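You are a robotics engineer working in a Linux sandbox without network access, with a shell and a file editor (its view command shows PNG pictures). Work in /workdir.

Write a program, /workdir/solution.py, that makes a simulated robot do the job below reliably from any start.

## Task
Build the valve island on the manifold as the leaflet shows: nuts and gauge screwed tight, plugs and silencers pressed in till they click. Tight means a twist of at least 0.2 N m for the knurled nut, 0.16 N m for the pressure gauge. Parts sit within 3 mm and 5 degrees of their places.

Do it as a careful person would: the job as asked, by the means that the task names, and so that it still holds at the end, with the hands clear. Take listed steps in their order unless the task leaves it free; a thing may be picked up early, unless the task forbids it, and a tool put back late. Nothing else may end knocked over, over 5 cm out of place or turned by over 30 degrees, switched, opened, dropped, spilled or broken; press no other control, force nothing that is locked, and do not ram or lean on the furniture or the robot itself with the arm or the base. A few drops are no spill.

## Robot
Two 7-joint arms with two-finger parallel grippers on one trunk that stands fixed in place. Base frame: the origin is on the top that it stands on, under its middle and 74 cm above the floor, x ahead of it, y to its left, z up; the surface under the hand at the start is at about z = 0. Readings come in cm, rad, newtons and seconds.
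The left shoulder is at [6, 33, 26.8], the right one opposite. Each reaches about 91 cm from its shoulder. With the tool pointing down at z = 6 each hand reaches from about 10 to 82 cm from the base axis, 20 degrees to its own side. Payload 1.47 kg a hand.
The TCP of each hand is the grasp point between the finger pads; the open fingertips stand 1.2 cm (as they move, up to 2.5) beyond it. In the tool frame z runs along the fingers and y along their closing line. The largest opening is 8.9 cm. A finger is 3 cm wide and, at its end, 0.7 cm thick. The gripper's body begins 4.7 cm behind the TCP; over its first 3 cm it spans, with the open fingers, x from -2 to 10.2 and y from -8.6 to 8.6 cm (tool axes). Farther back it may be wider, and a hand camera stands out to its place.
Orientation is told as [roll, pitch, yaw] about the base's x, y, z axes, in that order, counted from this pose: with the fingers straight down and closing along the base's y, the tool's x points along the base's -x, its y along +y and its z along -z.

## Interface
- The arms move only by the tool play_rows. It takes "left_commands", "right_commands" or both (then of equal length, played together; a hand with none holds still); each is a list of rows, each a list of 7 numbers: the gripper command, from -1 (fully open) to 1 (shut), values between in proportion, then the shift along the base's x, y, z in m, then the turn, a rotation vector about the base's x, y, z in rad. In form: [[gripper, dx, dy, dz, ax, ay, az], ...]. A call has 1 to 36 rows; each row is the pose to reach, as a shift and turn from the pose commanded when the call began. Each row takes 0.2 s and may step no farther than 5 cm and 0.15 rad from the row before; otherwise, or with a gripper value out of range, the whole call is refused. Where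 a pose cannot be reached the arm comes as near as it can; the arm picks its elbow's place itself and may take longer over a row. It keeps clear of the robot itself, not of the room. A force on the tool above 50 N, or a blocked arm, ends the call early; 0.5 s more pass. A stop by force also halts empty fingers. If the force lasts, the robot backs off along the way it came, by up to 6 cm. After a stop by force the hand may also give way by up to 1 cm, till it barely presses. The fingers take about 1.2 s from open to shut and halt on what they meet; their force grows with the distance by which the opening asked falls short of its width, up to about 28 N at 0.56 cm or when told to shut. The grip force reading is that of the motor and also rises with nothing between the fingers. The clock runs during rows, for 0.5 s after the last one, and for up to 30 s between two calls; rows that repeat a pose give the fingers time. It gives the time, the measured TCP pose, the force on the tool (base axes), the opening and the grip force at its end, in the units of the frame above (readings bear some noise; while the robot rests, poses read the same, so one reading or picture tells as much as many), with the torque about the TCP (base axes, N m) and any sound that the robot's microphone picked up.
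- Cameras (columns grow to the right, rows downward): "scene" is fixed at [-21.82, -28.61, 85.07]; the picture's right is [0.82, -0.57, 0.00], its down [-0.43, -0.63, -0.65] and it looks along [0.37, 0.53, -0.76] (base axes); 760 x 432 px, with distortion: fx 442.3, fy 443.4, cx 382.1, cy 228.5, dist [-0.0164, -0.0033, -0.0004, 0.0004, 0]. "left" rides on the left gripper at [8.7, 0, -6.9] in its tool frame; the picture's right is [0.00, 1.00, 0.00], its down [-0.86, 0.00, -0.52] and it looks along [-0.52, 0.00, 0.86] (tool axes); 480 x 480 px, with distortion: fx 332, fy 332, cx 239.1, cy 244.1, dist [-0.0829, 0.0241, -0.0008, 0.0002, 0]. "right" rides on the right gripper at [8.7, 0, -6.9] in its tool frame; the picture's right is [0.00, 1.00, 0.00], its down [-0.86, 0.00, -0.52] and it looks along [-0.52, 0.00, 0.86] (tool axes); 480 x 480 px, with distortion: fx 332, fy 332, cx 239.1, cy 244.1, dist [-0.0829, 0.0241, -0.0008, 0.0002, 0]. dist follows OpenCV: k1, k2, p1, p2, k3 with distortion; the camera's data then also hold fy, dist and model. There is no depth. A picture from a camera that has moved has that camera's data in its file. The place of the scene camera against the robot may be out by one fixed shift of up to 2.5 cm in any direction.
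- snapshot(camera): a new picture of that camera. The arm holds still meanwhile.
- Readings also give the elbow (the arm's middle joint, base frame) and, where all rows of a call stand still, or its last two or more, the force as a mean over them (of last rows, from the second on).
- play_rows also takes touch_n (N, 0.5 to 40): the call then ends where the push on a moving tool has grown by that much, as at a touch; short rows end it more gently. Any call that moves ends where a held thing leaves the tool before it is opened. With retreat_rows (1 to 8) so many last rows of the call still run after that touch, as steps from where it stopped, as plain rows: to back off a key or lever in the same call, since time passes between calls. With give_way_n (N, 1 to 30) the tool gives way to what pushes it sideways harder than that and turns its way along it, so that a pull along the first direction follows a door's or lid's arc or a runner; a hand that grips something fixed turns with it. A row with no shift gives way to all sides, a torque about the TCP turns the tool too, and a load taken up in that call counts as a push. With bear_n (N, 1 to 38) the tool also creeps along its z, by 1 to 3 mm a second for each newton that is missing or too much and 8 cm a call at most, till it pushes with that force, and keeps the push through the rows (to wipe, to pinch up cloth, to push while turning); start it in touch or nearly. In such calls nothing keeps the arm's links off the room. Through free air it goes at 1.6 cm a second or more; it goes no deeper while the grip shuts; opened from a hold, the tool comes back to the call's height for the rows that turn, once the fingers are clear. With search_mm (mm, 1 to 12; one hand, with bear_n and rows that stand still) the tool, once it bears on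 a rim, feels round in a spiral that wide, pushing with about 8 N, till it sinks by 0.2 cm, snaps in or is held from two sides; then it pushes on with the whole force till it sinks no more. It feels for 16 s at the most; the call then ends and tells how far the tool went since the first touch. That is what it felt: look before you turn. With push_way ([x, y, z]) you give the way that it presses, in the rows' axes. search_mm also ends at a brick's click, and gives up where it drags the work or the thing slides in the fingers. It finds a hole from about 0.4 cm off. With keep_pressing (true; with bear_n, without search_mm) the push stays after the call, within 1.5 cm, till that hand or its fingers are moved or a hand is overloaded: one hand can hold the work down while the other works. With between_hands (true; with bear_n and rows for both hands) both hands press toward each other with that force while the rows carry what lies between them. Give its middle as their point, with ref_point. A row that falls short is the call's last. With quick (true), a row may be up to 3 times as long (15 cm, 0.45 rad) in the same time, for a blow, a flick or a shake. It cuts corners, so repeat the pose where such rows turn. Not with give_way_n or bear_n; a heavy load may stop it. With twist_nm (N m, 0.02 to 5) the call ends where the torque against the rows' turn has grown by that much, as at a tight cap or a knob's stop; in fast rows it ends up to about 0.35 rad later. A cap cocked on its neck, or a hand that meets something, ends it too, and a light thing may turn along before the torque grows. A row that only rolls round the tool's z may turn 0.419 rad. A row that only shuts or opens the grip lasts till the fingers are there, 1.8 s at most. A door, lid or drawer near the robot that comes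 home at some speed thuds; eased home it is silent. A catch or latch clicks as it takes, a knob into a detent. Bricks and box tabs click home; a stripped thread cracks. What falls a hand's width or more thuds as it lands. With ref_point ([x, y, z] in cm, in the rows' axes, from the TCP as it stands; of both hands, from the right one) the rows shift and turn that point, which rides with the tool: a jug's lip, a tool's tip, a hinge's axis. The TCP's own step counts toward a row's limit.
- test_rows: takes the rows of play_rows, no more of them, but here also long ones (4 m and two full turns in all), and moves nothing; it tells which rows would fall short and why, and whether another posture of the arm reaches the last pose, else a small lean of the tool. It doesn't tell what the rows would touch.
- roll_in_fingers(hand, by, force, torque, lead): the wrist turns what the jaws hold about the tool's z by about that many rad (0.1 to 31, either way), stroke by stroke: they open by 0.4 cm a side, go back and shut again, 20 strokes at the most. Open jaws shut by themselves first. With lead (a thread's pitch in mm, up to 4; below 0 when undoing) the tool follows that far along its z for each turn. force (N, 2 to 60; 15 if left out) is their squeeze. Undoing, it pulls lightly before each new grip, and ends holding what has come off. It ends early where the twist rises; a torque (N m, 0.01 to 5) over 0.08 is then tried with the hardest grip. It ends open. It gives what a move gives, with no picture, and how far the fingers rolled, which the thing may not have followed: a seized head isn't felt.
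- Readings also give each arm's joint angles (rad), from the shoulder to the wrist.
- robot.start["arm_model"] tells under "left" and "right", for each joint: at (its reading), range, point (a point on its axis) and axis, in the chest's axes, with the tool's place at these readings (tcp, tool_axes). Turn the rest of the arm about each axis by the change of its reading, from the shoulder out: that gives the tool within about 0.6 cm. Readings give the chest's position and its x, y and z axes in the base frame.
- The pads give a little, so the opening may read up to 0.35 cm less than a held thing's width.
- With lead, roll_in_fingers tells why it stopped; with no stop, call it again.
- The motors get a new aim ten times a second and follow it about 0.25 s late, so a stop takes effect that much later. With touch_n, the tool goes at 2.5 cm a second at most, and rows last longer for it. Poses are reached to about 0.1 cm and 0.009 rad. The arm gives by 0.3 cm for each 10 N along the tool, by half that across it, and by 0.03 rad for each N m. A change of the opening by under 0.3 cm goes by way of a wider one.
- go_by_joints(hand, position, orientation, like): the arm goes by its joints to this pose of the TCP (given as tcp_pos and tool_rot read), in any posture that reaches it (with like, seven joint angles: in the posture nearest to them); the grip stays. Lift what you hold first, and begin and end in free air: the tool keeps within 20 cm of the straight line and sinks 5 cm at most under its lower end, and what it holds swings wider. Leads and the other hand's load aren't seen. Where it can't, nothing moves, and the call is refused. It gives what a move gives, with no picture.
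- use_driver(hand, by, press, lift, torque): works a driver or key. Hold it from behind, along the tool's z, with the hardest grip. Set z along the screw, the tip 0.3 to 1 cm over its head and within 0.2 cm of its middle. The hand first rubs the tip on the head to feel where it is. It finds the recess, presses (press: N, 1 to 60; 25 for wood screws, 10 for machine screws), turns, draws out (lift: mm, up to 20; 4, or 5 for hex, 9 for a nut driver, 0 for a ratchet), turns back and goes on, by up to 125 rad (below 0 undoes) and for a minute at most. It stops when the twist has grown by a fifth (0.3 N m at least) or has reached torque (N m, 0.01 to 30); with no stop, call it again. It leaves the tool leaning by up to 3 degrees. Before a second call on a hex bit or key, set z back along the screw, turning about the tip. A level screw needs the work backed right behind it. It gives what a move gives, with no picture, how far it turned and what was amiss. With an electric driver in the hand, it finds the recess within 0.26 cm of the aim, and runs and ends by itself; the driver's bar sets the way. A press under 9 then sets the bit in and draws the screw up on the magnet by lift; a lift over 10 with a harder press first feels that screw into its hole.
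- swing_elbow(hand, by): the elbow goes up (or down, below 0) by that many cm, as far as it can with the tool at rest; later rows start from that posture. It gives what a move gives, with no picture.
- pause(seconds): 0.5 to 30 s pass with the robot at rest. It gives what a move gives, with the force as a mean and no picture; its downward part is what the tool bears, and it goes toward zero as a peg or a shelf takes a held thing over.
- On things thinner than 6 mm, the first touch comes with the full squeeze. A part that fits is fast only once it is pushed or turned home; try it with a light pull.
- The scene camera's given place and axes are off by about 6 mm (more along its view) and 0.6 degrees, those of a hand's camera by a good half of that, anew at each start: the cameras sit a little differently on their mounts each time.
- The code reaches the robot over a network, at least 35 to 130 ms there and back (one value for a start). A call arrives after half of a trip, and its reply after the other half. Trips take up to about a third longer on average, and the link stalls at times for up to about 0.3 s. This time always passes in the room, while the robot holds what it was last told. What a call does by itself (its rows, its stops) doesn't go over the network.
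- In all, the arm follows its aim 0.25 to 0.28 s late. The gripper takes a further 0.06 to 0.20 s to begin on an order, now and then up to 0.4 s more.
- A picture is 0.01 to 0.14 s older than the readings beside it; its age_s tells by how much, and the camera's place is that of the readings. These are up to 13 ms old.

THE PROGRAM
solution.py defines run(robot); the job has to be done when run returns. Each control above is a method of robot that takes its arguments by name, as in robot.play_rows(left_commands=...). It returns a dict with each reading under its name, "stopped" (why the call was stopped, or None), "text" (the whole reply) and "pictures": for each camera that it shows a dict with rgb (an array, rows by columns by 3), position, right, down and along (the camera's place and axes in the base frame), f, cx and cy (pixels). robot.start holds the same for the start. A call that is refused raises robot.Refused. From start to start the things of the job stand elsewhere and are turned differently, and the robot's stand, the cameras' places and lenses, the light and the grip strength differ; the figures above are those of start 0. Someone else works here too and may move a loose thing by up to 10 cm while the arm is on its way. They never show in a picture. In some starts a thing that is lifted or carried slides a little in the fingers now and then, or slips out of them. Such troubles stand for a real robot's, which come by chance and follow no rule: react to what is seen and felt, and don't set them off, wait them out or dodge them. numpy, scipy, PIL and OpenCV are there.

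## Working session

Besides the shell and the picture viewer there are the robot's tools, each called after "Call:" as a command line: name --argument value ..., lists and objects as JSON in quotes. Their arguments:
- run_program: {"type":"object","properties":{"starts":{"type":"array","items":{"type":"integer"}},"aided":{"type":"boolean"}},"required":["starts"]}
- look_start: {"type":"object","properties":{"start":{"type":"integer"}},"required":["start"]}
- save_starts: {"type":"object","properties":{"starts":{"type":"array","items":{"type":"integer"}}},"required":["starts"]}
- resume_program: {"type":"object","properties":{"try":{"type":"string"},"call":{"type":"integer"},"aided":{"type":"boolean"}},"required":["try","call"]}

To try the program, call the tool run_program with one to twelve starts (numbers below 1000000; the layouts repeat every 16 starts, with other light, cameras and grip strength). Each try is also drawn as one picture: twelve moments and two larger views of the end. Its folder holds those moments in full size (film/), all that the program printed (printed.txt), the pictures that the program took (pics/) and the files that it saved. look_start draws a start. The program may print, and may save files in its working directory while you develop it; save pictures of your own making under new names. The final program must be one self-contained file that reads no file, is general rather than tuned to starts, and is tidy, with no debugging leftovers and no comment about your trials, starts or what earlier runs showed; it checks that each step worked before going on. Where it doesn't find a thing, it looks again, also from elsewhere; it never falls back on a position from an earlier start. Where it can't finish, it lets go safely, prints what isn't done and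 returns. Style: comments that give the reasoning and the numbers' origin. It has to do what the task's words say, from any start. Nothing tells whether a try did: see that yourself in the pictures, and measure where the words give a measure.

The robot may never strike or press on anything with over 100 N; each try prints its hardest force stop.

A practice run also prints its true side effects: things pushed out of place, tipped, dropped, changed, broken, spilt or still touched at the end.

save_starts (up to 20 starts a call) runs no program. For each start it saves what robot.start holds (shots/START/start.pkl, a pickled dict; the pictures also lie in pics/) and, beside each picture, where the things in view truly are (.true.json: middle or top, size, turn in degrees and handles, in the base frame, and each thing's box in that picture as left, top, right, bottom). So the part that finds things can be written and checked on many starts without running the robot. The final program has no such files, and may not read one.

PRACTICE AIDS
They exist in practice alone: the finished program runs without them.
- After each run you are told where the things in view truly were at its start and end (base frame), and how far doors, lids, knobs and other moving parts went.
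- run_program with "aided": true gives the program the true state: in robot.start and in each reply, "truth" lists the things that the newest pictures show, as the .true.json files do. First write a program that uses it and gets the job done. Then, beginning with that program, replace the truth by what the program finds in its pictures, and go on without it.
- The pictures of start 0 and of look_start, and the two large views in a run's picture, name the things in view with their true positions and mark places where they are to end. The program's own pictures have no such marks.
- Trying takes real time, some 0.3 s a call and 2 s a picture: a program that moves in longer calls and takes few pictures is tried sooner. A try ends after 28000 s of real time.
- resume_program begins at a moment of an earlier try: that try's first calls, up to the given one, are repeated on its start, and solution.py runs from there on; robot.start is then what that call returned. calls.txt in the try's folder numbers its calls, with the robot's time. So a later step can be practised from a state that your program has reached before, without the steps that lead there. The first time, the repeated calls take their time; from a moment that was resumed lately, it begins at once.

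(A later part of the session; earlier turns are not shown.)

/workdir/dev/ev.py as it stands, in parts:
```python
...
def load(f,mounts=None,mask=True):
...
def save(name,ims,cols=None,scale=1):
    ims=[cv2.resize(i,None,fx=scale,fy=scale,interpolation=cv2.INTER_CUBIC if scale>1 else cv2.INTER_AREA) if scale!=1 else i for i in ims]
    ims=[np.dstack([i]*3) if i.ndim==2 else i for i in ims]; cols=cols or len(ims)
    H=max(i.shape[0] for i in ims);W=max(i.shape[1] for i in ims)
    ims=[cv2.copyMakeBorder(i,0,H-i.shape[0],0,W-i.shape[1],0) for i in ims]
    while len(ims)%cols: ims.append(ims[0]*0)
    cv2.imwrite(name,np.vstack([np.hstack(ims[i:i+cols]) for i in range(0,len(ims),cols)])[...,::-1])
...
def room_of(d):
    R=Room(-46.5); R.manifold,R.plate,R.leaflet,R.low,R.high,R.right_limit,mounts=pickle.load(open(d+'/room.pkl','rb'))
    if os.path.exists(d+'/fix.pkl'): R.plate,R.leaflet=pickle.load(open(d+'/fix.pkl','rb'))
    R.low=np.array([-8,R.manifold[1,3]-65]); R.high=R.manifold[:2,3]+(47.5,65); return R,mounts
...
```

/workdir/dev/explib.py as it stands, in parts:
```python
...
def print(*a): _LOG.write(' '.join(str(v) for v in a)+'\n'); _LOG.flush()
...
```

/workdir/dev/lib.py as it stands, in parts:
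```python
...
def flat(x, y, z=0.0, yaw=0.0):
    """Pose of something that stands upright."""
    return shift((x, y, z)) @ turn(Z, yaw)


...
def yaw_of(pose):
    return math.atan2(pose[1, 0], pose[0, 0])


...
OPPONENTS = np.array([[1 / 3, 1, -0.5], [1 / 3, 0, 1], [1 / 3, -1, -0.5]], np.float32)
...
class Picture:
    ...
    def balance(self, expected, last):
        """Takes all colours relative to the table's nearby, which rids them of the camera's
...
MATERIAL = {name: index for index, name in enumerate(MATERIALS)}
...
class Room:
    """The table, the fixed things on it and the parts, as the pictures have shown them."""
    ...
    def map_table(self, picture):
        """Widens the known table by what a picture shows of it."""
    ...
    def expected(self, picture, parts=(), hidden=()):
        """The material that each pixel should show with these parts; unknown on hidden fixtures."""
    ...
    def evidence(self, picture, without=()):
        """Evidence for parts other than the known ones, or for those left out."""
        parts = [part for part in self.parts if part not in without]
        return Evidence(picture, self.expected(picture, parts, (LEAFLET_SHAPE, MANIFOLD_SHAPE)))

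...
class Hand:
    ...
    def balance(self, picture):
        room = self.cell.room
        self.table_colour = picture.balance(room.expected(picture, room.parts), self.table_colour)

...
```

View /tmp/a.png

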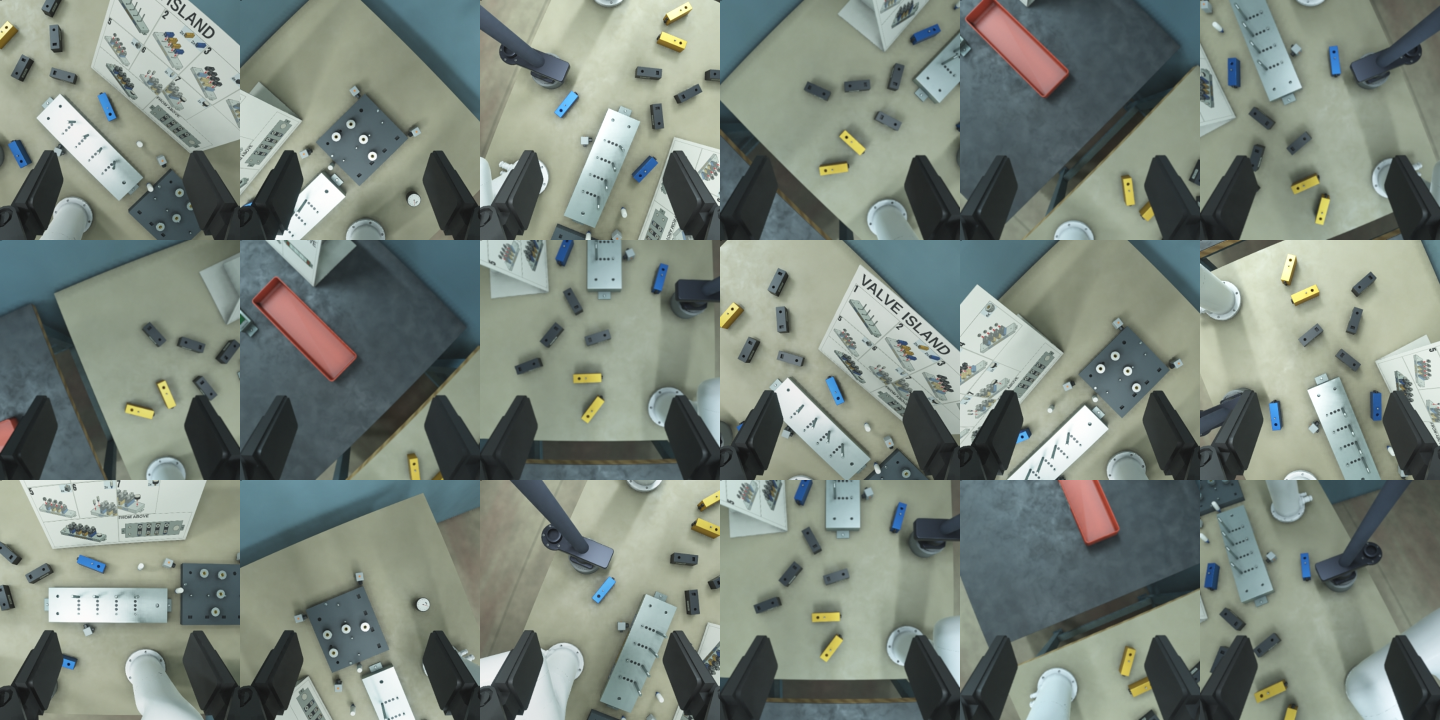

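```bash
cd /workdir && export OMP_NUM_THREADS=1 OPENBLAS_NUM_THREADS=1 && cat > /tmp/k2.py <<'EOF'
import sys; sys.path.insert(0,'/workdir/dev')
from ev import *
d='/workdir/runs/023_start65'
fs=sorted(glob.glob(d+'/p0*.pkl'))[:6]
R=Room(-46.5); last={}; Ps=[]
for f in fs:
    P=load(f); last[P.hand]=P.balance(R.expected(P),last.get(P.hand)); R.map_table(P); Ps.append(P); print(P.hand,last[P.hand],R.low,R.high)
R.manifold=flat(25.98,-20.98,0)
ims=[]
for P in Ps:
    e=R.evidence(P); g=e.gains[...,MATERIAL['paper']]
    ims.append(np.clip(128+30*g,0,255).astype(np.uint8))
    l=cv2.blur(g,(61,61)); print(l.max(),np.unravel_index(l.argmax(),l.shape)[::-1])
save('/tmp/a.png',[P.rgb for P in Ps]+ims,6,0.5)
P=Ps[0]; print(P.colours[60:200:30,330])
EOF
rm -f /tmp/a.png; python /tmp/k2.py
```

```text
right [5.16 0.08 0.07] [  0. -45.] [65. 40.]
right [5.14 0.08 0.07] [  0. -85.] [67. 40.]
right [5.29 0.08 0.07] [ -7. -85.] [67. 40.]
left [5.1  0.04 0.08] [ -7. -85.] [73. 44.]
left [5.11 0.05 0.09] [ -7. -85.] [73. 44.]
left [5.08 0.05 0.08] [ -8. -85.] [73. 44.]
2.838015 (np.int64(249), np.int64(0))
1.4799386 (np.int64(231), np.int64(312))
2.2805293 (np.int64(418), np.int64(314))
3.7316697 (np.int64(322), np.int64(48))
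0.031983275 (np.int64(453), np.int64(431))
3.6343892 (np.int64(0), np.int64(230))
[[ 0.21 -0.06 -0.03]
 [-0.02 -0.05  0.01]
 [ 0.06 -0.01 -0.01]
 [ 0.11 -0.02 -0.01]
 [-0.25  0.02  0.02]]
```

View /tmp/a.png

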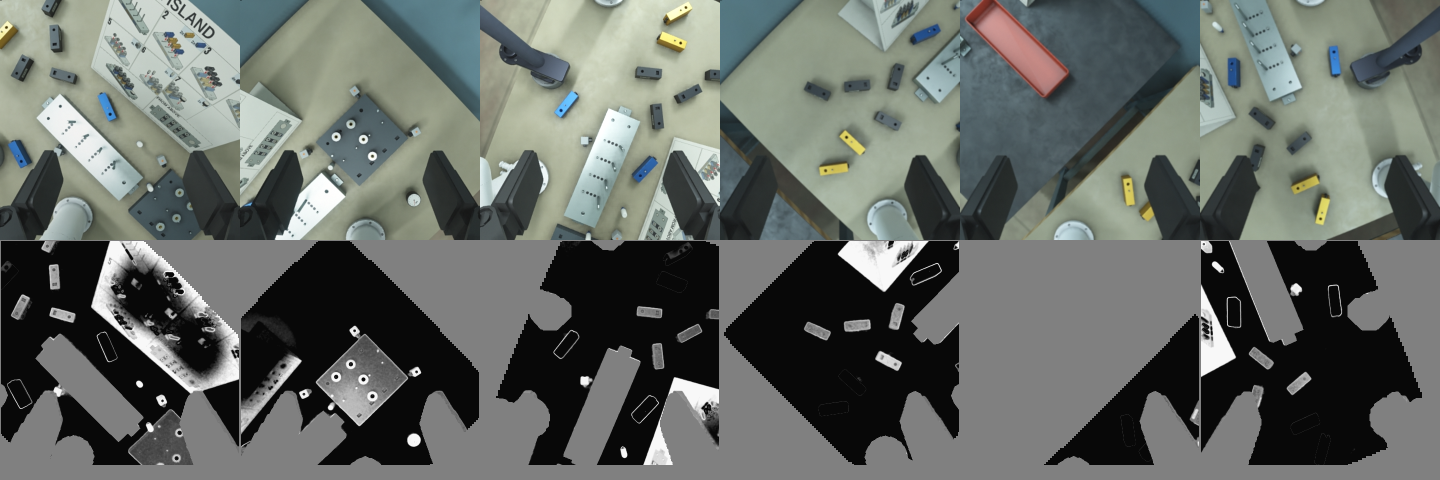

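```bash
cd /workdir && grep -n -B22 -A12 "TROUBLE" runs/023_start63/log.txt | cut -c1-260; echo ======; grep -n -B14 -A12 "TROUBLE" runs/023_start66/log.txt | cut -c1-260
```

```text
81-  68.1    new nut [ 24.26 -56.     2.8 ] 2.  ] yaw 0.0 tilt 0.0 [2.39 1.   0.73] 6.63
82-  68.1    new nut [ 34.7  -57.42   2.8 ] .  ] yaw -0.6 tilt 0.0 [2.42 1.   0.76] 6.64
83-  68.1    new silencer [ 44.11 -67.05   2.23] .  ] yaw -0.7 tilt 0.0 [3.12 1.   0.68] 6.58
84-  68.1    new gold valve [20.37 15.99  1.7 ] .  ] yaw -7.4 tilt 0.0 [3.17 1.   0.97] 6.52
85-  68.1    new blue valve [ 4.14 10.33  1.7 ] .  ] yaw 26.3 tilt 0.0 [3.14 1.   0.98] 6.53
86-  68.1    new gold valve [44.05 31.04  1.7 ]  ] yaw -107.2 tilt 0.0 [3.27 0.88 0.96] 4.50
87-  68.1    new plug [  4.49 -25.45   1.59]  ] yaw -158.6 tilt 0.0 [2.12 0.66 0.45] 1.03
88-  68.1    new coil [55.02 13.16  1.38]  ] yaw -147.1 tilt 0.0 [3.34 0.75 0.38] 1.12
89-  68.1    gone plug [  4.49 -25.45   1.59] -4.00 1.00 None
90-  68.1 SURVEY [2, 2, 5, 1, 4, 1, 4]
91-  68.1 SEAT blue valve of station 1
92-  68.1    plan blue valve [13.66 -8.62  1.7 ] tilt 0 sharp 16 direct left cost 2.1 w2.6 0.5 at [13.84 -8.77  3.15] lean 0 open 3.8 q [1.39 0.03 0.   2.37 0.   0.74 0.7 ] | 0.4 at [ 26.01 -12.59   5.95] lean 0 open 3.4 q [1.16 0.15 0.   2.02 0.   0.98 1.16]
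93- 100.7      r go dq 0.02 [27.18, -54.04, 36.02] err [-0.01 -0.03  0.01] F [0.0, -0.2, -0.6] Tz 0.03 op 8.89 0.10 q3,7 -0.74 -0.01  
94- 102.5      l rows2  [27.13, 54.09, 36.1] err [-0.02  0.02  0.09] F [-0.4, -0.2, 0.5] Tz 0.02 op 3.72 0.10 q3,7 -0.74 -0.02  
95- 104.0      l go dq 0.04 [42.78, 20.37, 26.3] err [ 0.02 -0.06  0.07] F [-0.2, -0.5, 1.0] Tz 0.03 op 3.72 0.10 q3,7 -0.34 0.34  
96- 105.5      l go dq 0.12 [13.83, -8.76, 11.35] err [-0.01  0.01  0.  ] F [-0.2, 0.5, -0.1] Tz 0.04 op 3.72 0.10 q3,7 0.12 0.71  
97- 105.5    picture 14 left hover
98- 105.5    seen True sharp 18 TRUTH off [-0.04 -0.02 -0.1 ] dyaw -0.1 tilt 0.0/0
99- 105.5    plan blue valve [13.66 -8.62  1.7 ] tilt 0 sharp 18 direct left cost 1.4 w2.6 0.0 at [13.84 -8.76  3.15] lean 0 open 3.8 q [1.39 0.03 0.   2.37 0.   0.74 0.7 ] | 0.1 at [ 26.01 -12.59   5.95] lean 0 open 3.4 q [1.16 0.15 0.   2.02 0.   0.98 1.16]
100- 107.6      l rows1  [13.86, -8.75, 11.37] err [0.02 0.01 0.02] F [-0.8, -0.4, 0.0] Tz 0.00 op 3.72 0.10 q3,7 0.12 0.70  
101- 111.4      l rows14 {'touch_n': 6} [13.85, -8.85, 4.65] err [ 0.01 -0.09  0.  ] F [-0.7, 0.2, 0.8] Tz 0.02 op 3.72 0.10 q3,7 0.04 0.71 stopped in row 14 (left hand): the force on the tool changed by as much as was asked; the commanded pose now l 
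102- 113.3      l rows3  [13.81, -8.96, 11.39] err [-0.03 -0.2   0.04] F [-1.2, 0.3, -0.5] Tz 0.04 op 3.72 0.00 q3,7 0.05 0.70  
103: 113.3 TROUBLE the hand was stopped on its way to the blue valve
104- 113.3    plan blue valve [ 4.14 10.33  1.7 ] tilt 0 sharp 7 direct right cost 3.1 w2.6 1.6 at [ 4.35 10.43  3.15] lean 0 open 3.8 q [1.61 0.05 0.   2.34 0.   0.75 1.15] | 0.4 at [ 26.01 -12.59   5.95] lean 0 open 3.4 q [ 0.79 -0.6   0.    2.73  0.    1.01
105- 115.1      l go dq 0.03 [42.8, 20.49, 26.49] err [ 0.01  0.13 -0.01] F [-0.3, 0.0, 0.1] Tz -0.02 op 3.72 0.00 q3,7 -0.33 0.34  
106- 116.5      l go dq 0.02 [27.08, 54.1, 36.0] err [-0.07  0.03 -0.01] F [0.4, 0.5, -0.2] Tz 0.03 op 3.72 0.00 q3,7 -0.74 -0.01  
107- 118.3      r rows2  [27.17, -54.05, 35.98] err [-0.02 -0.04 -0.03] F [0.0, -0.6, -0.7] Tz 0.02 op 3.78 0.10 q3,7 -0.74 -0.01  
108- 120.7      r go dq 0.04 [41.51, -16.34, 26.29] err [-0.01 -0.11 -0.04] F [-0.2, -0.2, 0.4] Tz -0.02 op 3.78 0.10 q3,7 -0.33 0.56  
109- 123.1      r go dq 0.18 [4.53, 10.42, 11.33] err [ 0.18 -0.01 -0.02] F [-0.7, 0.0, 0.3] Tz 0.02 op 3.78 0.10 q3,7 0.17 1.16  
110- 123.1    picture 15 right hover
111- 123.1    seen True sharp 17 TRUTH off [ 0.05  0.06 -0.1 ] dyaw 0.2 tilt 0.0/0
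112- 123.1    plan blue valve [ 4.05 10.36  1.7 ] tilt 0 sharp 17 direct right cost 2.6 w2.6 1.2 at [ 4.26 10.46  3.15] lean 0 open 3.8 q [1.61 0.05 0.   2.34 0.   0.75 1.15] | 0.3 at [ 26.01 -12.59   5.95] lean 0 open 3.4 q [ 0.79 -0.6   0.    2.73  0.    1.0
113- 125.5      r rows1  [4.39, 10.44, 11.32] err [ 0.13 -0.02 -0.03] F [0.4, 0.5, 0.6] Tz 0.00 op 3.78 0.00 q3,7 0.18 1.17  
114- 128.8      r rows14 {'touch_n': 6} [4.25, 10.39, 4.26] err [-0.01 -0.07 -0.09] F [0.1, 0.4, 0.5] Tz 0.00 op 3.78 0.00 q3,7 0.17 1.21  
115- 130.4      r rows5 {'touch_n': 6} [4.31, 10.42, 3.05] err [ 0.05 -0.04 -0.1 ] F [-0.2, 0.2, -0.8] Tz 0.03 op 3.78 0.10 q3,7 0.17 1.22  
======
224- 310.5 SEAT plug of station 1
225- 310.5    plan plug [ 13.29 -48.51   1.59] tilt 0 sharp 13 direct right cost 4.0 w2.2 2.0 at [ 13.24 -49.27   3.94] lean 15 open 3.4 q [-1.29 -0.64  0.    2.9   0.1   1.13  0.29] | 1.0 at [ 24.08 -12.57  11.76] lean 15 open 3.0 q [ 0.69 -0.43  0.    2.6   
226- 310.5    plan plug [ 40.79 -39.91   1.59] tilt 0 sharp 11 direct right cost 2.2 w2.2 0.2 at [ 40.26 -39.99   3.8 ] lean 0 open 3.4 q [-0.2  -0.23  0.    2.63  0.    0.75 -0.35] | 1.4 at [ 23.85 -12.57  11.62] lean 0 open 3.0 q [ 0.85 -0.65  0.    2.78 -0.
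227- 313.9      r go dq 0.03 [40.32, -40.05, 12.03] err [ 0.06 -0.06  0.03] F [0.0, -0.2, 0.3] Tz 0.01 op 3.46 0.10 q3,7 -0.03 -0.35  
228- 313.9    picture 26 right hover
229- 313.9    seen True sharp 17 TRUTH off [-0.1  -0.02 -0.01] dyaw -0.2 tilt 0.0/0
230- 313.9    plan plug [ 40.8  -39.82   1.59] tilt 0 sharp 17 direct right cost 1.9 w2.2 0.0 at [ 40.27 -39.9    3.8 ] lean 0 open 3.4 q [-0.2  -0.23  0.    2.63  0.    0.75 -0.35] | 1.4 at [ 23.85 -12.57  11.62] lean 0 open 3.0 q [ 0.85 -0.65  0.    2.78 -0.
231- 316.4      r rows1  [40.23, -39.93, 12.02] err [-0.04 -0.03  0.02] F [0.9, -0.4, -0.8] Tz -0.01 op 3.46 0.00 q3,7 -0.03 -0.35  
232- 319.8      r rows14 {'touch_n': 6} [40.3, -39.93, 4.95] err [ 0.03 -0.03 -0.05] F [-1.2, 0.1, -0.1] Tz 0.00 op 3.46 0.00 q3,7 -0.03 -0.36  
233- 321.3      r rows5 {'touch_n': 6} [40.31, -39.92, 3.78] err [ 0.04 -0.02 -0.02] F [0.4, 0.2, -0.4] Tz 0.00 op 3.46 0.00 q3,7 -0.03 -0.36  
234- 323.3      r rows2  [40.3, -39.91, 3.77] err [ 0.03 -0.01 -0.03] F [0.1, -0.8, 0.0] Tz -0.03 op 0.00 20.70 q3,7 -0.03 -0.36  
235- 325.1      r rows2  [40.3, -39.91, 3.77] err [ 0.03 -0.01 -0.03] F [-0.1, 0.0, 0.4] Tz 0.00 op 3.40 0.00 q3,7 -0.03 -0.36  
236- 326.1      r rows2  [40.29, -39.92, 4.97] err [ 0.02 -0.02 -0.03] F [0.3, 0.2, -0.2] Tz 0.01 op 3.40 0.20 q3,7 -0.03 -0.35  
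237- 327.3      r rows3  [40.3, -39.9, 11.96] err [ 0.03  0.   -0.04] F [-0.8, 1.1, 0.1] Tz 0.00 op 3.40 0.00 q3,7 -0.03 -0.35  
238: 327.3 TROUBLE the fingers shut to 0.0 cm on the plug
239- 327.3    plan plug [ 13.29 -48.51   1.59] tilt 0 sharp 13 direct right cost 4.0 w2.2 1.9 at [ 13.24 -49.27   3.94] lean 15 open 3.4 q [-1.29 -0.64  0.    2.9   0.1   1.13  0.29] | 1.1 at [ 24.08 -12.57  11.76] lean 15 open 3.0 q [ 0.69 -0.43  0.    2.6   
240- 327.3    plan plug [ 17.62 -68.85   1.59] tilt 0 sharp 7 direct right cost 1.8 w2.2 0.8 at [ 17.09 -68.78   3.8 ] lean 0 open 3.4 q [-1.27 -0.15  0.    2.54  0.    0.75  2.  ] | 0.5 at [ 23.85 -12.57  11.62] lean 0 open 3.0 q [ 0.85 -0.65  0.    2.78 -0. 
241- 331.6      r go dq 0.07 [17.06, -68.78, 12.01] err [-0.03  0.    0.01] F [0.7, 0.6, 0.2] Tz 0.03 op 3.40 0.00 q3,7 -0.07 2.02  
242- 331.6    picture 27 right hover
243- 331.6    seen True sharp 17 TRUTH off [ 0.05 -0.02 -0.01] dyaw 0.1 tilt 0.0/0
244- 331.6    plan plug [ 17.75 -68.92   1.59] tilt 0 sharp 17 direct right cost 1.7 w2.2 0.4 at [ 17.21 -68.87   3.8 ] lean 0 open 3.4 q [-1.27 -0.14  0.    2.54  0.    0.75  1.96] | 0.7 at [ 23.85 -12.57  11.62] lean 0 open 3.0 q [ 0.85 -0.65  0.    2.78 -0.
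245- 333.4      r rows1  [17.2, -68.85, 11.99] err [-0.01  0.02 -0.01] F [0.3, 0.1, -0.8] Tz 0.00 op 3.40 0.10 q3,7 -0.07 1.98  
246- 336.8      r rows14 {'touch_n': 6} [17.2, -68.88, 4.97] err [-0.01 -0.01 -0.03] F [-0.1, 0.2, -0.3] Tz 0.00 op 3.40 0.00 q3,7 -0.09 1.96  
247- 338.3      r rows5 {'touch_n': 6} [17.17, -68.84, 3.73] err [-0.04  0.03 -0.07] F [0.1, -0.5, 0.7] Tz 0.01 op 3.40 0.10 q3,7 -0.09 1.95  
248- 339.9      r rows2  [17.23, -68.93, 3.85] err [ 0.02 -0.06  0.05] F [-0.3, 0.7, 0.5] Tz 0.01 op 2.17 27.70 q3,7 -0.09 1.94  
249- 339.9    picture 28 right grip
250- 339.9    gripped plug support 0.66 [ 0.01 -0.01 -0.07] [-0. -0. -0.] TRUTH off [ 0.04  0.03 -0.01] dyaw 0.3 tilt 0.0/1
```

```bash
cd /workdir && for s in 56 59 63 66; do echo == $s; grep -hE "SEAT|height|gripped|twists|pressed|upright|RESTAGE" runs/023_start$s/log.txt | cut -c1-190 | awk '{ if ($2=="height") {printf "%s%s ", $3, ($4?"c":"")} else {print} }'; done
```

```text
== 56
  68.5 SEAT blue valve of station 1
 109.4    gripped blue valve support 0.73 [-0.1  -0.    0.03] [-0.   -0.01 -0.  ] TRUTH off [ 0.01  0.06 -0.1 ] dyaw -0.3 tilt 0.3/0
5.81 1.11 0.89 -0.00  132.6    SEATED blue valve of station 1 support 0.88 [-0.04 -0.02 -0.02] [-0.01 -0.02  0.  ] TRUTH off [ 0.09 -0.02 -0.1 ] dyaw -0.1 tilt 0.0/0
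 132.6 SEAT coil of station 1
 145.9    gripped coil support 0.76 [-0.07 -0.   -0.  ] [ 0. -0.  0.] TRUTH off [-0.01 -0.03 -0.02] dyaw 0.4 tilt 0.0/0
2.78 1.03 0.23 0.23 0.24 0.26 0.23 0.26 0.22  184.8    upright right cost 0.04 span 0 [ 0.94 -0.45  0.    2.68 -0.    0.91  0.94]
 193.7    pressed coil of station 1 0.01
 195.7 SEAT nut of station 1
 211.9    gripped nut support 0.61 [-0.01  0.01 -0.04] [ 0.   -0.01  0.  ] TRUTH off [0.02 0.07 0.  ] dyaw 112.4 tilt 0.3/0
0.77  227.9    upright right cost 2.09 span 16 [ 0.85 -0.37  0.    2.59 -0.    0.91 -1.31]
 318.6    twists [0.13 0.19 0.26 0.21 0.4 ] most 0.30 turned 36.58
 322.7    SEATED nut of station 1 support 0.76 [-0.06  0.03  0.03] [ 0.01  0.01 -0.  ] TRUTH off [ 0.02 -0.02 -0.  ] dyaw -48.1 tilt 0.0/0
 322.7 SEAT plug of station 1
 334.6    gripped plug support 0.60 [ 0.04  0.02 -0.08] [-0. -0.  0.] TRUTH off [-0.   -0.03 -0.02] dyaw -0.3 tilt 0.1/0
0.77 -0.04c  354.0    SEATED plug of station 1 support 0.68 [-0.05  0.04  0.03] [-0.01  0.02 -0.01] TRUTH off [-0.02 -0.11  0.  ] dyaw -0.1 tilt 0.0/0
 354.0 SEAT far silencer
 377.8    gripped silencer support 0.46 [-0.09 -0.02 -0.01] [ 0. -0. -0.] TRUTH off [-0.05  0.04 -0.07] dyaw -109.5 tilt 0.2/0
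0.55 -0.03c  397.3    SEATED far silencer support 0.66 [-0.06  0.03  0.1 ] [-0.01  0.03  0.  ] TRUTH off [ 0.03 -0.02 -0.05] dyaw 47.9 tilt 0.0/0
 397.3 SEAT gauge
 409.5    gripped gauge support 0.77 [-0.03 -0.    0.05] [-0. -0.  0.] TRUTH off [-0.04  0.01 -0.06] dyaw 8.9 tilt 0.2/0
0.60  423.4    upright left cost 2.48 span 12 [ 1.27  0.82  0.    1.18 -0.    1.14  0.68]
 505.7    twists [0.2  0.22 0.25 0.23] most 0.24 turned 24.80
 508.8    SEATED gauge support 0.69 [ 0.03 -0.03 -0.1 ] [-0.05  0.02 -0.01] TRUTH off [-0.02 -0.02 -0.06] dyaw -176.1 tilt 0.0/0
== 59
  82.4 SEAT blue valve of station 1
 121.9    gripped blue valve support 0.77 [-0.02 -0.   -0.02] [-0. -0. -0.] TRUTH off [ 0.   -0.04 -0.1 ] dyaw 0.2 tilt 0.0/0
5.79 0.98 -0.02  145.1    upright left cost 0.08 span 0 [ 1.15  0.05  0.    2.28 -0.    0.81  1.15]
 154.7    pressed blue valve of station 1 -0.01
 156.8 SEAT coil of station 1
 179.6    gripped coil support 0.86 [-0.04 -0.02 -0.01] [ 0. -0. -0.] TRUTH off [ 0.03 -0.02 -0.02] dyaw -0.4 tilt 0.3/0
2.77 0.95 0.02  199.8    SEATED coil of station 1 support 0.94 [-0.12  0.03 -0.09] [-0.   -0.01  0.  ] TRUTH off [-0.01 -0.01 -0.03] dyaw 0.0 tilt 0.0/0
 199.8 SEAT nut of station 1
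 214.6    gripped nut support 0.60 [ 0.01 -0.01 -0.02] [ 0.   -0.01  0.  ] TRUTH off [-0.04 -0.03 -0.  ] dyaw 67.3 tilt 0.1/1
0.78  232.8    upright right cost 2.10 span 16 [ 0.85 -0.37  0.    2.59  0.    0.91 -1.31]
 350.1    twists [ 0.16  0.1   0.24  0.31  0.23  0.29  0.2   0.18  0.11  0.13  0.1   0.04  0.07  0.05 -0.02 -0.02 -0.06  0.07  0.24  0.21  0.2   0.15] most 0.28 turned 37.86
 353.6    SEATED nut of station 1 support 0.88 [-0.01 -0.08 -0.16] [-0.02 -0.    0.  ] TRUTH off [-0.01 -0.01 -0.  ] dyaw -68.0 tilt 0.0/0
 353.6 SEAT plug of station 1
 366.7    gripped plug support 0.68 [-0.03 -0.01  0.03] [0.   0.01 0.  ] TRUTH off [ 0.01  0.02 -0.02] dyaw -0.3 tilt 0.0/0
0.70 -0.03c  383.2    SEATED plug of station 1 support 0.76 [-0.06  0.01 -0.05] [-0.01  0.03 -0.01] TRUTH off [ 0.06 -0.02  0.  ] dyaw 0.0 tilt 0.0/0
 383.2 SEAT far silencer
 395.7    gripped silencer support 0.55 [-0.1  -0.01  0.04] [-0. -0. -0.] TRUTH off [-0.02  0.03 -0.07] dyaw 168.2 tilt 0.2/0
0.47 -0.01c  415.6    SEATED far silencer support 0.50 [-0.2  -0.08  0.05] [-0.01  0.03 -0.  ] TRUTH off [-0.01 -0.01 -0.05] dyaw -35.0 tilt 0.0/0
 415.6 SEAT gauge
 429.6    gripped gauge support 0.79 [-0.08 -0.01  0.04] [ 0. -0.  0.] TRUTH off [-0.   -0.02 -0.06] dyaw 35.7 tilt 0.2/0
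0.94 0.63  447.8    upright left cost 3.21 span 12 [ 1.27  0.82  0.    1.17 -0.    1.14  0.68]
 544.1    twists [0.18 0.24 0.24] most 0.24 turned 24.74
 547.6    SEATED gauge support 0.71 [-0.03 -0.04 -0.11] [-0.05  0.02  0.01] TRUTH off [ 0.   -0.01 -0.06] dyaw 6.0 tilt 0.0/0
== 63
  68.1 SEAT blue valve of station 1
 134.8    gripped blue valve support 0.74 [-0.01 -0.02  0.01] [-0.    0.01  0.  ] TRUTH off [ 0.06  0.03 -0.1 ] dyaw 0.4 tilt 0.3/0
6.08 1.04 -0.00  159.2    SEATED blue valve of station 1 support 0.88 [ 0.01  0.01 -0.01] [-0.   -0.02  0.  ] TRUTH off [-0.02  0.01 -0.1 ] dyaw 0.0 tilt 0.0/0
 159.2 SEAT coil of station 1
 173.1    gripped coil support 0.83 [-0.07 -0.01  0.05] [-0.   -0.01 -0.  ] TRUTH off [ 0.    0.04 -0.02] dyaw 0.2 tilt 0.3/0
3.46 0.03 0.00  193.0    SEATED coil of station 1 support 0.97 [-0.06  0.04 -0.11] [-0.   -0.   -0.01] TRUTH off [ 0.01 -0.09 -0.03] dyaw 1.0 tilt 0.0/0
 193.0 SEAT nut of station 1
 208.2    gripped nut support 0.72 [ 0.04 -0.02  0.02] [ 0. -0.  0.] TRUTH off [ 0.04 -0.03  0.  ] dyaw -100.1 tilt 0.0/0
0.79  225.3    upright right cost 2.08 span 16 [ 0.74 -0.51  0.    2.7   0.    0.95 -1.42]
 321.8    twists [0.19 0.25 0.15 0.25 0.28 0.36] most 0.32 turned 36.86
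 325.5    SEATED nut of station 1 support 0.75 [-0.05  0.05 -0.1 ] [0.01 0.02 0.  ] TRUTH off [ 0.01  0.01 -0.  ] dyaw -79.0 tilt 0.0/0
 325.5 SEAT plug of station 1
 336.3    gripped plug support 0.73 [-0.   -0.06  0.01] [ 0.    0.02 -0.01] TRUTH off [-0.06 -0.03 -0.01] dyaw -0.2 tilt 0.0/0
0.80 -0.02c  354.9    SEATED plug of station 1 support 0.82 [-0.01  0.12  0.04] [-0.01  0.02 -0.01] TRUTH off [-0.03 -0.09  0.  ] dyaw 0.0 tilt 0.0/0
 354.9 SEAT far silencer
 369.9    gripped silencer support 0.58 [-0.05 -0.01  0.  ] [ 0. -0. -0.] TRUTH off [-0.03  0.03 -0.07] dyaw -141.4 tilt 0.1/0
0.47 -0.03c  391.8    SEATED far silencer support 0.58 [-0.06 -0.01 -0.07] [-0.01  0.01  0.  ] 
 391.8 SEAT gauge
 391.8    plan gauge [ 41.29 -41.71   2.1 ] tilt 90 sharp 7 RESTAGE right cost 13.1 w4.2 0.3 at [ 41.96 -41.03   4.17] lean 0 open 5.4 q [-0.22 -0.18  0.    2.56  0.    0.76 -1.02] | 0.2 at 
 404.6    plan gauge [ 41.28 -41.78   2.1 ] tilt 90 sharp 17 RESTAGE right cost 13.7 w4.2 0.8 at [ 41.96 -41.1    4.17] lean 0 open 5.4 q [-0.22 -0.18  0.    2.56  0.    0.76  2.13] | 0.3 at
 418.4    plan gauge [ 41.32 -41.82   2.1 ] tilt 90 sharp 13 RESTAGE right cost 13.4 w4.2 0.3 at [ 41.99 -41.13   4.17] lean 0 open 5.4 q [-0.22 -0.17  0.    2.56  0.    0.76 -1.02] | 0.5 at
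 418.4    plan gauge [ 41.32 -41.82   2.1 ] tilt 90 sharp 13 RESTAGE right cost 13.4 w4.2 0.3 at [ 41.99 -41.13   4.17] lean 0 open 5.4 q [-0.22 -0.17  0.    2.56  0.    0.76 -1.02] | 0.5 at
 438.6    plan gauge [ 41.33 -41.74   2.1 ] tilt 90 sharp 16 RESTAGE right cost 13.6 w4.2 0.0 at [ 42.01 -41.05   4.17] lean 0 open 5.4 q [-0.22 -0.17  0.    2.56  0.    0.76 -1.01] | 1.1 at
 453.5    gripped gauge support 0.85 [-0.05 -0.01  0.09] [-0.   -0.01 -0.  ] 
 455.9    plan gauge [ 41.33 -41.74   2.1 ] tilt 90 sharp 16 RESTAGE right cost 13.6 w4.2 1.1 at [42.   -6.99  4.14] lean 0 open 5.0 q [ 0.62  0.06  0.    2.29 -0.    0.79  2.2 ]
 498.1    gripped gauge support 0.66 [-0.02 -0.04  0.02] [ 0.   -0.   -0.01] 
0.62  519.8    upright right cost 6.36 span 12 [ 0.75 -1.4  -1.    3.   -0.98  1.48 -1.73]
 607.5    twists [0.17 0.23 0.27] most 0.25 turned 23.84
 610.6    SEATED gauge support 0.70 [ 0.01 -0.04 -0.  ] [-0.   -0.    0.01] 
== 66
  66.2 SEAT blue valve of station 1
 111.2    gripped blue valve support 0.79 [-0.11 -0.02  0.08] [ 0.   -0.01  0.  ] TRUTH off [ 0.03  0.03 -0.1 ] dyaw -0.5 tilt 0.1/0
5.88 5.52 -0.10 -0.09  151.8    SEATED blue valve of station 1 support 0.90 [-0.01 -0.09  0.01] [ 0.   -0.02 -0.  ] TRUTH off [ 0.02  0.02 -0.1 ] dyaw -0.2 tilt 0.0/0
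 151.8 SEAT coil of station 1
 164.0    gripped coil support 0.84 [ 0.   -0.03 -0.03] [0.   0.   0.01] TRUTH off [-0.04 -0.03 -0.02] dyaw -0.2 tilt 0.2/0
3.99 -0.04 -0.04  182.0    SEATED coil of station 1 support 0.90 [-0.15 -0.04 -0.13] [-0. -0. -0.] TRUTH off [ 0.05  0.02 -0.03] dyaw -0.2 tilt 0.0/0
 182.0 SEAT nut of station 1
 198.3    gripped nut support 0.69 [-0.03 -0.01 -0.04] [ 0.   -0.01  0.  ] TRUTH off [ 0.03  0.07 -0.  ] dyaw 56.7 tilt 0.0/0
0.72  214.7    upright right cost 2.08 span 16 [ 0.74 -0.5   0.    2.7  -0.    0.95 -1.42]
 307.3    twists [0.18 0.28 0.25 0.29 0.33] most 0.31 turned 36.44
 310.5    SEATED nut of station 1 support 0.90 [-0.16 -0.03 -0.06] [0.   0.01 0.  ] TRUTH off [ 0.05  0.01 -0.  ] dyaw -101.2 tilt 0.0/0
 310.5 SEAT plug of station 1
 339.9    gripped plug support 0.66 [ 0.01 -0.01 -0.07] [-0. -0. -0.] TRUTH off [ 0.04  0.03 -0.01] dyaw 0.3 tilt 0.0/1
0.81 0.02c  363.0    SEATED plug of station 1 support 0.73 [-0.1  -0.02  0.23] [ 0.02  0.05 -0.01] TRUTH off [0.11 0.03 0.  ] dyaw -0.2 tilt 0.0/2
 363.0 SEAT far silencer
 379.7    gripped silencer support 0.64 [-0.05  0.01  0.01] [-0.  0. -0.] TRUTH off [ 0.   -0.04 -0.07] dyaw 65.9 tilt 0.1/0
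0.50 0.00c  396.7    SEATED far silencer support 0.55 [-0.   -0.12  0.04] [-0.02 -0.02 -0.  ] 
 396.7 SEAT gauge
 412.6    gripped gauge support 0.69 [-0.1  -0.01 -0.01] [ 0. -0.  0.] TRUTH off [ 0.04  0.02 -0.06] dyaw 53.5 tilt 0.0/0
0.61  430.6    upright right cost 6.33 span 12 [ 0.75 -1.41 -1.    3.   -0.99  1.48 -1.72]
 521.4    twists [0.13 0.09 0.29 0.27] most 0.28 turned 24.28
 524.8    SEATED gauge support 0.69 [ 0.11 -0.1   0.02] [-0. -0.  0.] 
```

```bash
cd /workdir && for d in runs/020_* runs/023_*; do echo -n "$d grip: "; grep -hE " op 2\.[0-9]+ (1[5-9]|[2-9][0-9])" $d/log.txt | sed -E 's/.* op [0-9.]+ ([0-9.]+) .*/\1/' | sort -n | awk '{a[NR]=$1} END{printf "%s  most:", a[int(NR/2)+1]}'; grep -h twists $d/log.txt | sed -E 's/.*most ([0-9.]+).*/\1/' | tr '\n' ' '; echo; done; grep -h twists runs/020_*/log.txt | awk 'NF>16' | cut -c1-200
```

```text
runs/020_start44 grip: 27.90  most:0.33 0.31 0.38 0.35 0.26 
runs/020_start45 grip: 27.90  most:0.30 0.33 0.33 0.33 
runs/020_start46 grip: 27.90  most:0.32 0.33 0.31 0.32 
runs/020_start47 grip: 21.90  most:0.30 0.33 0.38 0.32 
runs/020_start48 grip: 20.90  most:0.30 0.30 0.28 0.28 0.25 
runs/020_start49 grip: 21.90  most:0.37 0.32 0.31 0.30 
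runs/020_start50 grip:   most:
runs/020_start51 grip: 27.90  most:
runs/020_start52 grip: 27.90  most:0.33 0.32 0.33 0.34 
runs/020_start53 grip: 26.90  most:0.34 0.38 0.32 0.34 0.25 
runs/020_start54 grip: 21.90  most:0.30 0.34 0.33 0.31 0.24 
runs/020_start55 grip: 27.90  most:0.33 0.30 0.31 0.32 
runs/023_start56 grip: 27.90  most:0.30 0.24 
runs/023_start59 grip: 20.90  most:0.28 0.24 
runs/023_start63 grip: 27.90  most:0.32 0.25 
runs/023_start65 grip:   most:
runs/023_start66 grip: 27.80  most:0.31 0.28 
1306.6    twists [0.26 0.29 0.29 0.25 0.25 0.25 0.22 0.15 0.19 0.2  0.14 0.12 0.1  0.11 0.04 0.03 0.05 0.   0.17 0.36 0.4 ] most 0.38 turned 37.02
 649.7    twists [ 0.1   0.29  0.3   0.3   0.28  0.18  0.13  0.2   0.13  0.13  0.18  0.1   0.09  0.08 -0.02  0.02 -0.07 -0.08 -0.12  0.18  0.22  0.25] most 0.30 turned 36.98
 993.7    twists [ 0.09  0.22  0.25  0.29  0.26  0.29  0.26  0.23  0.19  0.15  0.17  0.16  0.07  0.16  0.07 -0.02  0.   -0.09 -0.13  0.14  0.25  0.29] most 0.28 turned 37.08
1137.7    twists [-0.01  0.01  0.2   0.16  0.23  0.29  0.26  0.21  0.2   0.18  0.18  0.12  0.06  0.05  0.07  0.04 -0.04  0.02  0.01  0.19  0.33  0.23] most 0.28 turned 37.13
1066.2    twists [ 0.23  0.29  0.31  0.28  0.27  0.25  0.2   0.15  0.13  0.12  0.13  0.09  0.01  0.03 -0.04 -0.06 -0.07 -0.11  0.19  0.18  0.22  0.21] most 0.30 turned 37.28
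```

```bash
cd /workdir && export OMP_NUM_THREADS=1 OPENBLAS_NUM_THREADS=1 && cat > /tmp/k3.py <<'EOF'
import sys; sys.path.insert(0,'/workdir/dev')
from ev import *
for d in sorted(glob.glob('/workdir/runs/01[67]_start*')+glob.glob('/workdir/runs/02[03]_start*')):
    if not os.path.exists(d+'/room.pkl'): continue
    R,m=room_of(d); last={}; out={}
    for f in sorted(glob.glob(d+'/p00[0-5]_over.pkl')):
        P=load(f,m); e=R.expected(P); t=last[P.hand]=P.balance(e,last.get(P.hand))
        c=cv2.GaussianBlur(P.tones,(0,0),0.7)@OPPONENTS-t
        k=(e==MATERIAL['paper'])&(P.clear>0)
        if k.mean()>0.02: out.setdefault(P.hand,[]).append(np.median(c[k],0)[1])
    print(d[-11:],'leaf rel',(R.leaflet[:2,3]-R.manifold[:2,3]),'%.2f'%yaw_of(R.leaflet),'plate',R.plate[:2,3]-R.manifold[:2,3],{h:np.array(v) for h,v in out.items()})
EOF
python /tmp/k3.py
```

```text
016_start28 leaf rel [23.4  2.6] -0.17 plate [  3.55 -33.5 ] {'right': array([-0.1, -0.1], dtype=float32), 'left': array([-0.1 , -0.11], dtype=float32)}
016_start29 leaf rel [24.24 -4.33] -0.01 plate [  3.47 -33.47] {'right': array([-0.12], dtype=float32), 'left': array([-0.13, -0.12], dtype=float32)}
016_start30 leaf rel [23.73  6.67] -0.18 plate [  3.43 -33.45] {'left': array([-0.14, -0.13], dtype=float32)}
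016_start31 leaf rel [23.12 -5.21] -0.16 plate [  3.53 -33.51] {'right': array([-0.09], dtype=float32), 'left': array([-0.11], dtype=float32)}
016_start32 leaf rel [22.59 -2.59] 0.01 plate [  3.39 -33.5 ] {'right': array([-0.1], dtype=float32), 'left': array([-0.11, -0.11], dtype=float32)}
016_start33 leaf rel [19.36 -4.39] 0.12 plate [  3.53 -33.5 ] {'right': array([-0.12, -0.12], dtype=float32), 'left': array([-0.11, -0.12, -0.11, -0.12], dtype=float32)}
016_start34 leaf rel [22.71 -3.08] -0.02 plate [  3.54 -33.46] {'right': array([-0.11, -0.11], dtype=float32), 'left': array([-0.11], dtype=float32)}
016_start35 leaf rel [24.38 -9.6 ] 0.13 plate [  3.3  -33.44] {'right': array([-0.11], dtype=float32), 'left': array([-0.12, -0.11], dtype=float32)}
017_start36 leaf rel [24.   -4.31] 0.16 plate [  4.14 -33.72] {'right': array([-0.1 , -0.11], dtype=float32), 'left': array([-0.11, -0.11, -0.11], dtype=float32)}
017_start37 leaf rel [23.18 -5.83] -0.21 plate [  3.5  -33.49] {'right': array([-0.12], dtype=float32), 'left': array([-0.13, -0.12, -0.13], dtype=float32)}
017_start38 leaf rel [ 21.91 -11.  ] -0.01 plate [  3.52 -33.55] {'right': array([-0.11, -0.11], dtype=float32), 'left': array([-0.11], dtype=float32)}
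017_start39 leaf rel [ 23.66 -10.08] 0.00 plate [  3.5  -33.48] {'right': array([-0.11, -0.12, -0.11], dtype=float32), 'left': array([-0.11], dtype=float32)}
017_start40 leaf rel [ 21.62 -10.4 ] 0.14 plate [  3.6  -33.45] {'right': array([-0.11, -0.11], dtype=float32), 'left': array([-0.11, -0.11], dtype=float32)}
017_start41 leaf rel [24.56 -5.15] -0.02 plate [  3.43 -33.49] {'right': array([-0.12, -0.12], dtype=float32), 'left': array([-0.12, -0.13], dtype=float32)}
017_start42 leaf rel [24.74 -2.52] 0.11 plate [  3.47 -33.53] {'right': array([-0.12, -0.12], dtype=float32), 'left': array([-0.12, -0.12], dtype=float32)}
017_start43 leaf rel [24.74 -0.89] 0.13 plate [  3.47 -33.49] {'right': array([-0.11, -0.11], dtype=float32), 'left': array([-0.11, -0.11], dtype=float32)}
020_start44 leaf rel [23.5   2.56] -0.17 plate [  3.56 -33.51] {'right': array([-0.14, -0.14], dtype=float32), 'left': array([-0.13, -0.13], dtype=float32)}
020_start45 leaf rel [24.2  -3.38] -0.02 plate [  3.56 -33.44] {'right': array([-0.13], dtype=float32), 'left': array([-0.13, -0.12], dtype=float32)}
020_start46 leaf rel [23.82  6.6 ] -0.17 plate [  3.51 -33.44] {'left': array([-0.14, -0.13], dtype=float32)}
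020_start47 leaf rel [23.56 -4.35] -0.17 plate [  3.61 -33.53] {'right': array([-0.13, -0.13], dtype=float32)}
020_start48 leaf rel [22.6  -3.09] 0.04 plate [  3.58 -33.45] {'right': array([-0.11, -0.12], dtype=float32), 'left': array([-0.12, -0.11, -0.13], dtype=float32)}
020_start49 leaf rel [19.4  -3.72] 0.09 plate [  3.56 -33.51] {'right': array([-0.13, -0.14, -0.13], dtype=float32), 'left': array([-0.12, -0.13], dtype=float32)}
020_start51 leaf rel [24.46 -8.69] 0.13 plate [  3.48 -33.46] {'right': array([-0.12], dtype=float32), 'left': array([-0.13, -0.11], dtype=float32)}
020_start52 leaf rel [24.02 -4.15] 0.14 plate [  3.51 -33.45] {'right': array([-0.12, -0.12, -0.12], dtype=float32), 'left': array([-0.11], dtype=float32)}
020_start53 leaf rel [23.35 -6.24] -0.21 plate [  3.53 -33.49] {'right': array([-0.13, -0.14], dtype=float32), 'left': array([-0.14, -0.12, -0.14], dtype=float32)}
020_start54 leaf rel [ 21.92 -10.98] -0.01 plate [  3.49 -33.47] {'right': array([-0.12, -0.12], dtype=float32), 'left': array([-0.11, -0.12], dtype=float32)}
020_start55 leaf rel [ 23.57 -10.15] -0.00 plate [  3.54 -33.49] {'right': array([-0.11, -0.11], dtype=float32), 'left': array([-0.11], dtype=float32)}
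023_start56 leaf rel [ 21.67 -10.35] 0.13 plate [  3.51 -33.49] {'right': array([-0.12, -0.13, -0.12], dtype=float32), 'left': array([-0.11, -0.12], dtype=float32)}
023_start59 leaf rel [24.74 -0.88] 0.13 plate [  3.56 -33.47] {'right': array([-0.13, -0.12], dtype=float32), 'left': array([-0.12, -0.12], dtype=float32)}
023_start63 leaf rel [23.35 -4.37] -0.16 plate [  3.48 -33.55] {'right': array([-0.12, -0.13, -0.12], dtype=float32)}
023_start66 leaf rel [22.81 -2.93] -0.02 plate [  3.54 -33.5 ] {'right': array([-0.13, -0.14, -0.13], dtype=float32), 'left': array([-0.12], dtype=float32)}
```

```bash
cd /workdir && cat /tmp/u10.py; echo ------; cat /tmp/u2.py; cat /tmp/sub.py
```

```text
import sys; sys.path.insert(0,'/workdir/dev')
from ev import *
from multiprocessing import Pool
import io
def work(d):
    cv2.setNumThreads(1); lib._LOG[0]=io.StringIO(); t=time.time()
    R,Ps=pics_of(d,'p*over*,p*cal*'); last={}
    Ps=[P for P in Ps if 'over' in P.f][:9]+[P for P in Ps if 'cal' in P.f]
    for P in Ps:
        log('pic',os.path.basename(P.f)); last[P.hand]=P.balance(R.expected(P,R.parts),last.get(P.hand)); R.observe(P)
    open('/tmp/obs%s.txt'%d[-2:],'w').write(lib._LOG[0].getvalue()); pickle.dump([(KINDS.index(p.kind),p.pose,p.sharpness) for p in R.parts],open(d+'/parts.pkl','wb'))
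    c=[x for x in compare(R.parts,[t for t in all_truth(Ps) if any(np.abs(P.project(t['centre'])-P.centre).max()<215 and P.shows(P.project([t['centre']]))[0] for P in Ps)]) if not (x.startswith('extra') and x.split()[1] in('silencer','gauge') and x.endswith('t0'))]
    return '%s %.0fs %s %s'%(d[-2:],time.time()-t,[sum(p.kind is k for p in R.parts) for k in KINDS],c)
if __name__=='__main__': print('\n'.join(Pool(2).map(work,[d for d in DIRS if len(sys.argv)<2 or d[-2:] in sys.argv],1)))
------
# identify on close-ups, at the picture's aim
import sys; sys.path.insert(0,'/workdir/dev')
from ev import *
from multiprocessing import Pool
def work(d):
    cv2.setNumThreads(1)
    R,Ps=pics_of(d,'p*_valve*,p*_coil*,p*_plug*,p*_nut*,p*_sil*,p*_gauge*,p*_other*'); out=[]
    for P in Ps:
        ev=R.evidence(P); px=P.centre; t=time.time()
        f=ev.identify(px,R.levels(P,px)); t=time.time()-t
        aim=apply(P.pose,(0,0,16 if P.f.endswith('2.pkl') else 18))
        tr=[t for t in P.truth if kind_of(t) and np.linalg.norm(t['centre']-aim)<2.5]
        out.append((P.f,None if f is None else (KINDS.index(f.kind),f.pose,f.quality),tr[0] if tr else None,t))
    return out
if __name__=='__main__':
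    res=sum(Pool(2).map(work,DIRS),[]); pickle.dump(res,open('/tmp/u2.pkl','wb'))
    Q={}
    for f,g,t,dt in res:
        nm=os.path.dirname(f)[-2:]+':'+os.path.basename(f)[2:-4]
        if g: Q.setdefault(KINDS[g[0]].name,[]).append(g[2])
        if t is None: continue
        if g is None: print(nm,'NONE',t['name'],t['tilt']); continue
        p=Part(KINDS[g[0]],g[1]); c=compare([p],[t])
        if c: print(nm,c[0],np.array(g[2]))
    for k,v in Q.items(): v=np.array(v); print(k,len(v),'mean',np.percentile(v[:,0],[0,10,50]),'share',v[:,1].min().round(2),'sup',np.percentile(v[:,2],[0,10,50]))
    print('time',np.mean([r[3] for r in res]))
def sub(f,a,b):
    f='/workdir/dev/src/'+f; s=open(f).read(); assert s.count(a)==1,(f,a[:60],s.count(a)); open(f,'w').write(s.replace(a,b))
def between(f,a,z,b):
    f='/workdir/dev/src/'+f; s=open(f).read(); assert s.count(a)==1,(f,a[:60],s.count(a)); i=s.index(a); j=s.index(z,i); open(f,'w').write(s[:i]+b+s[j:])
```

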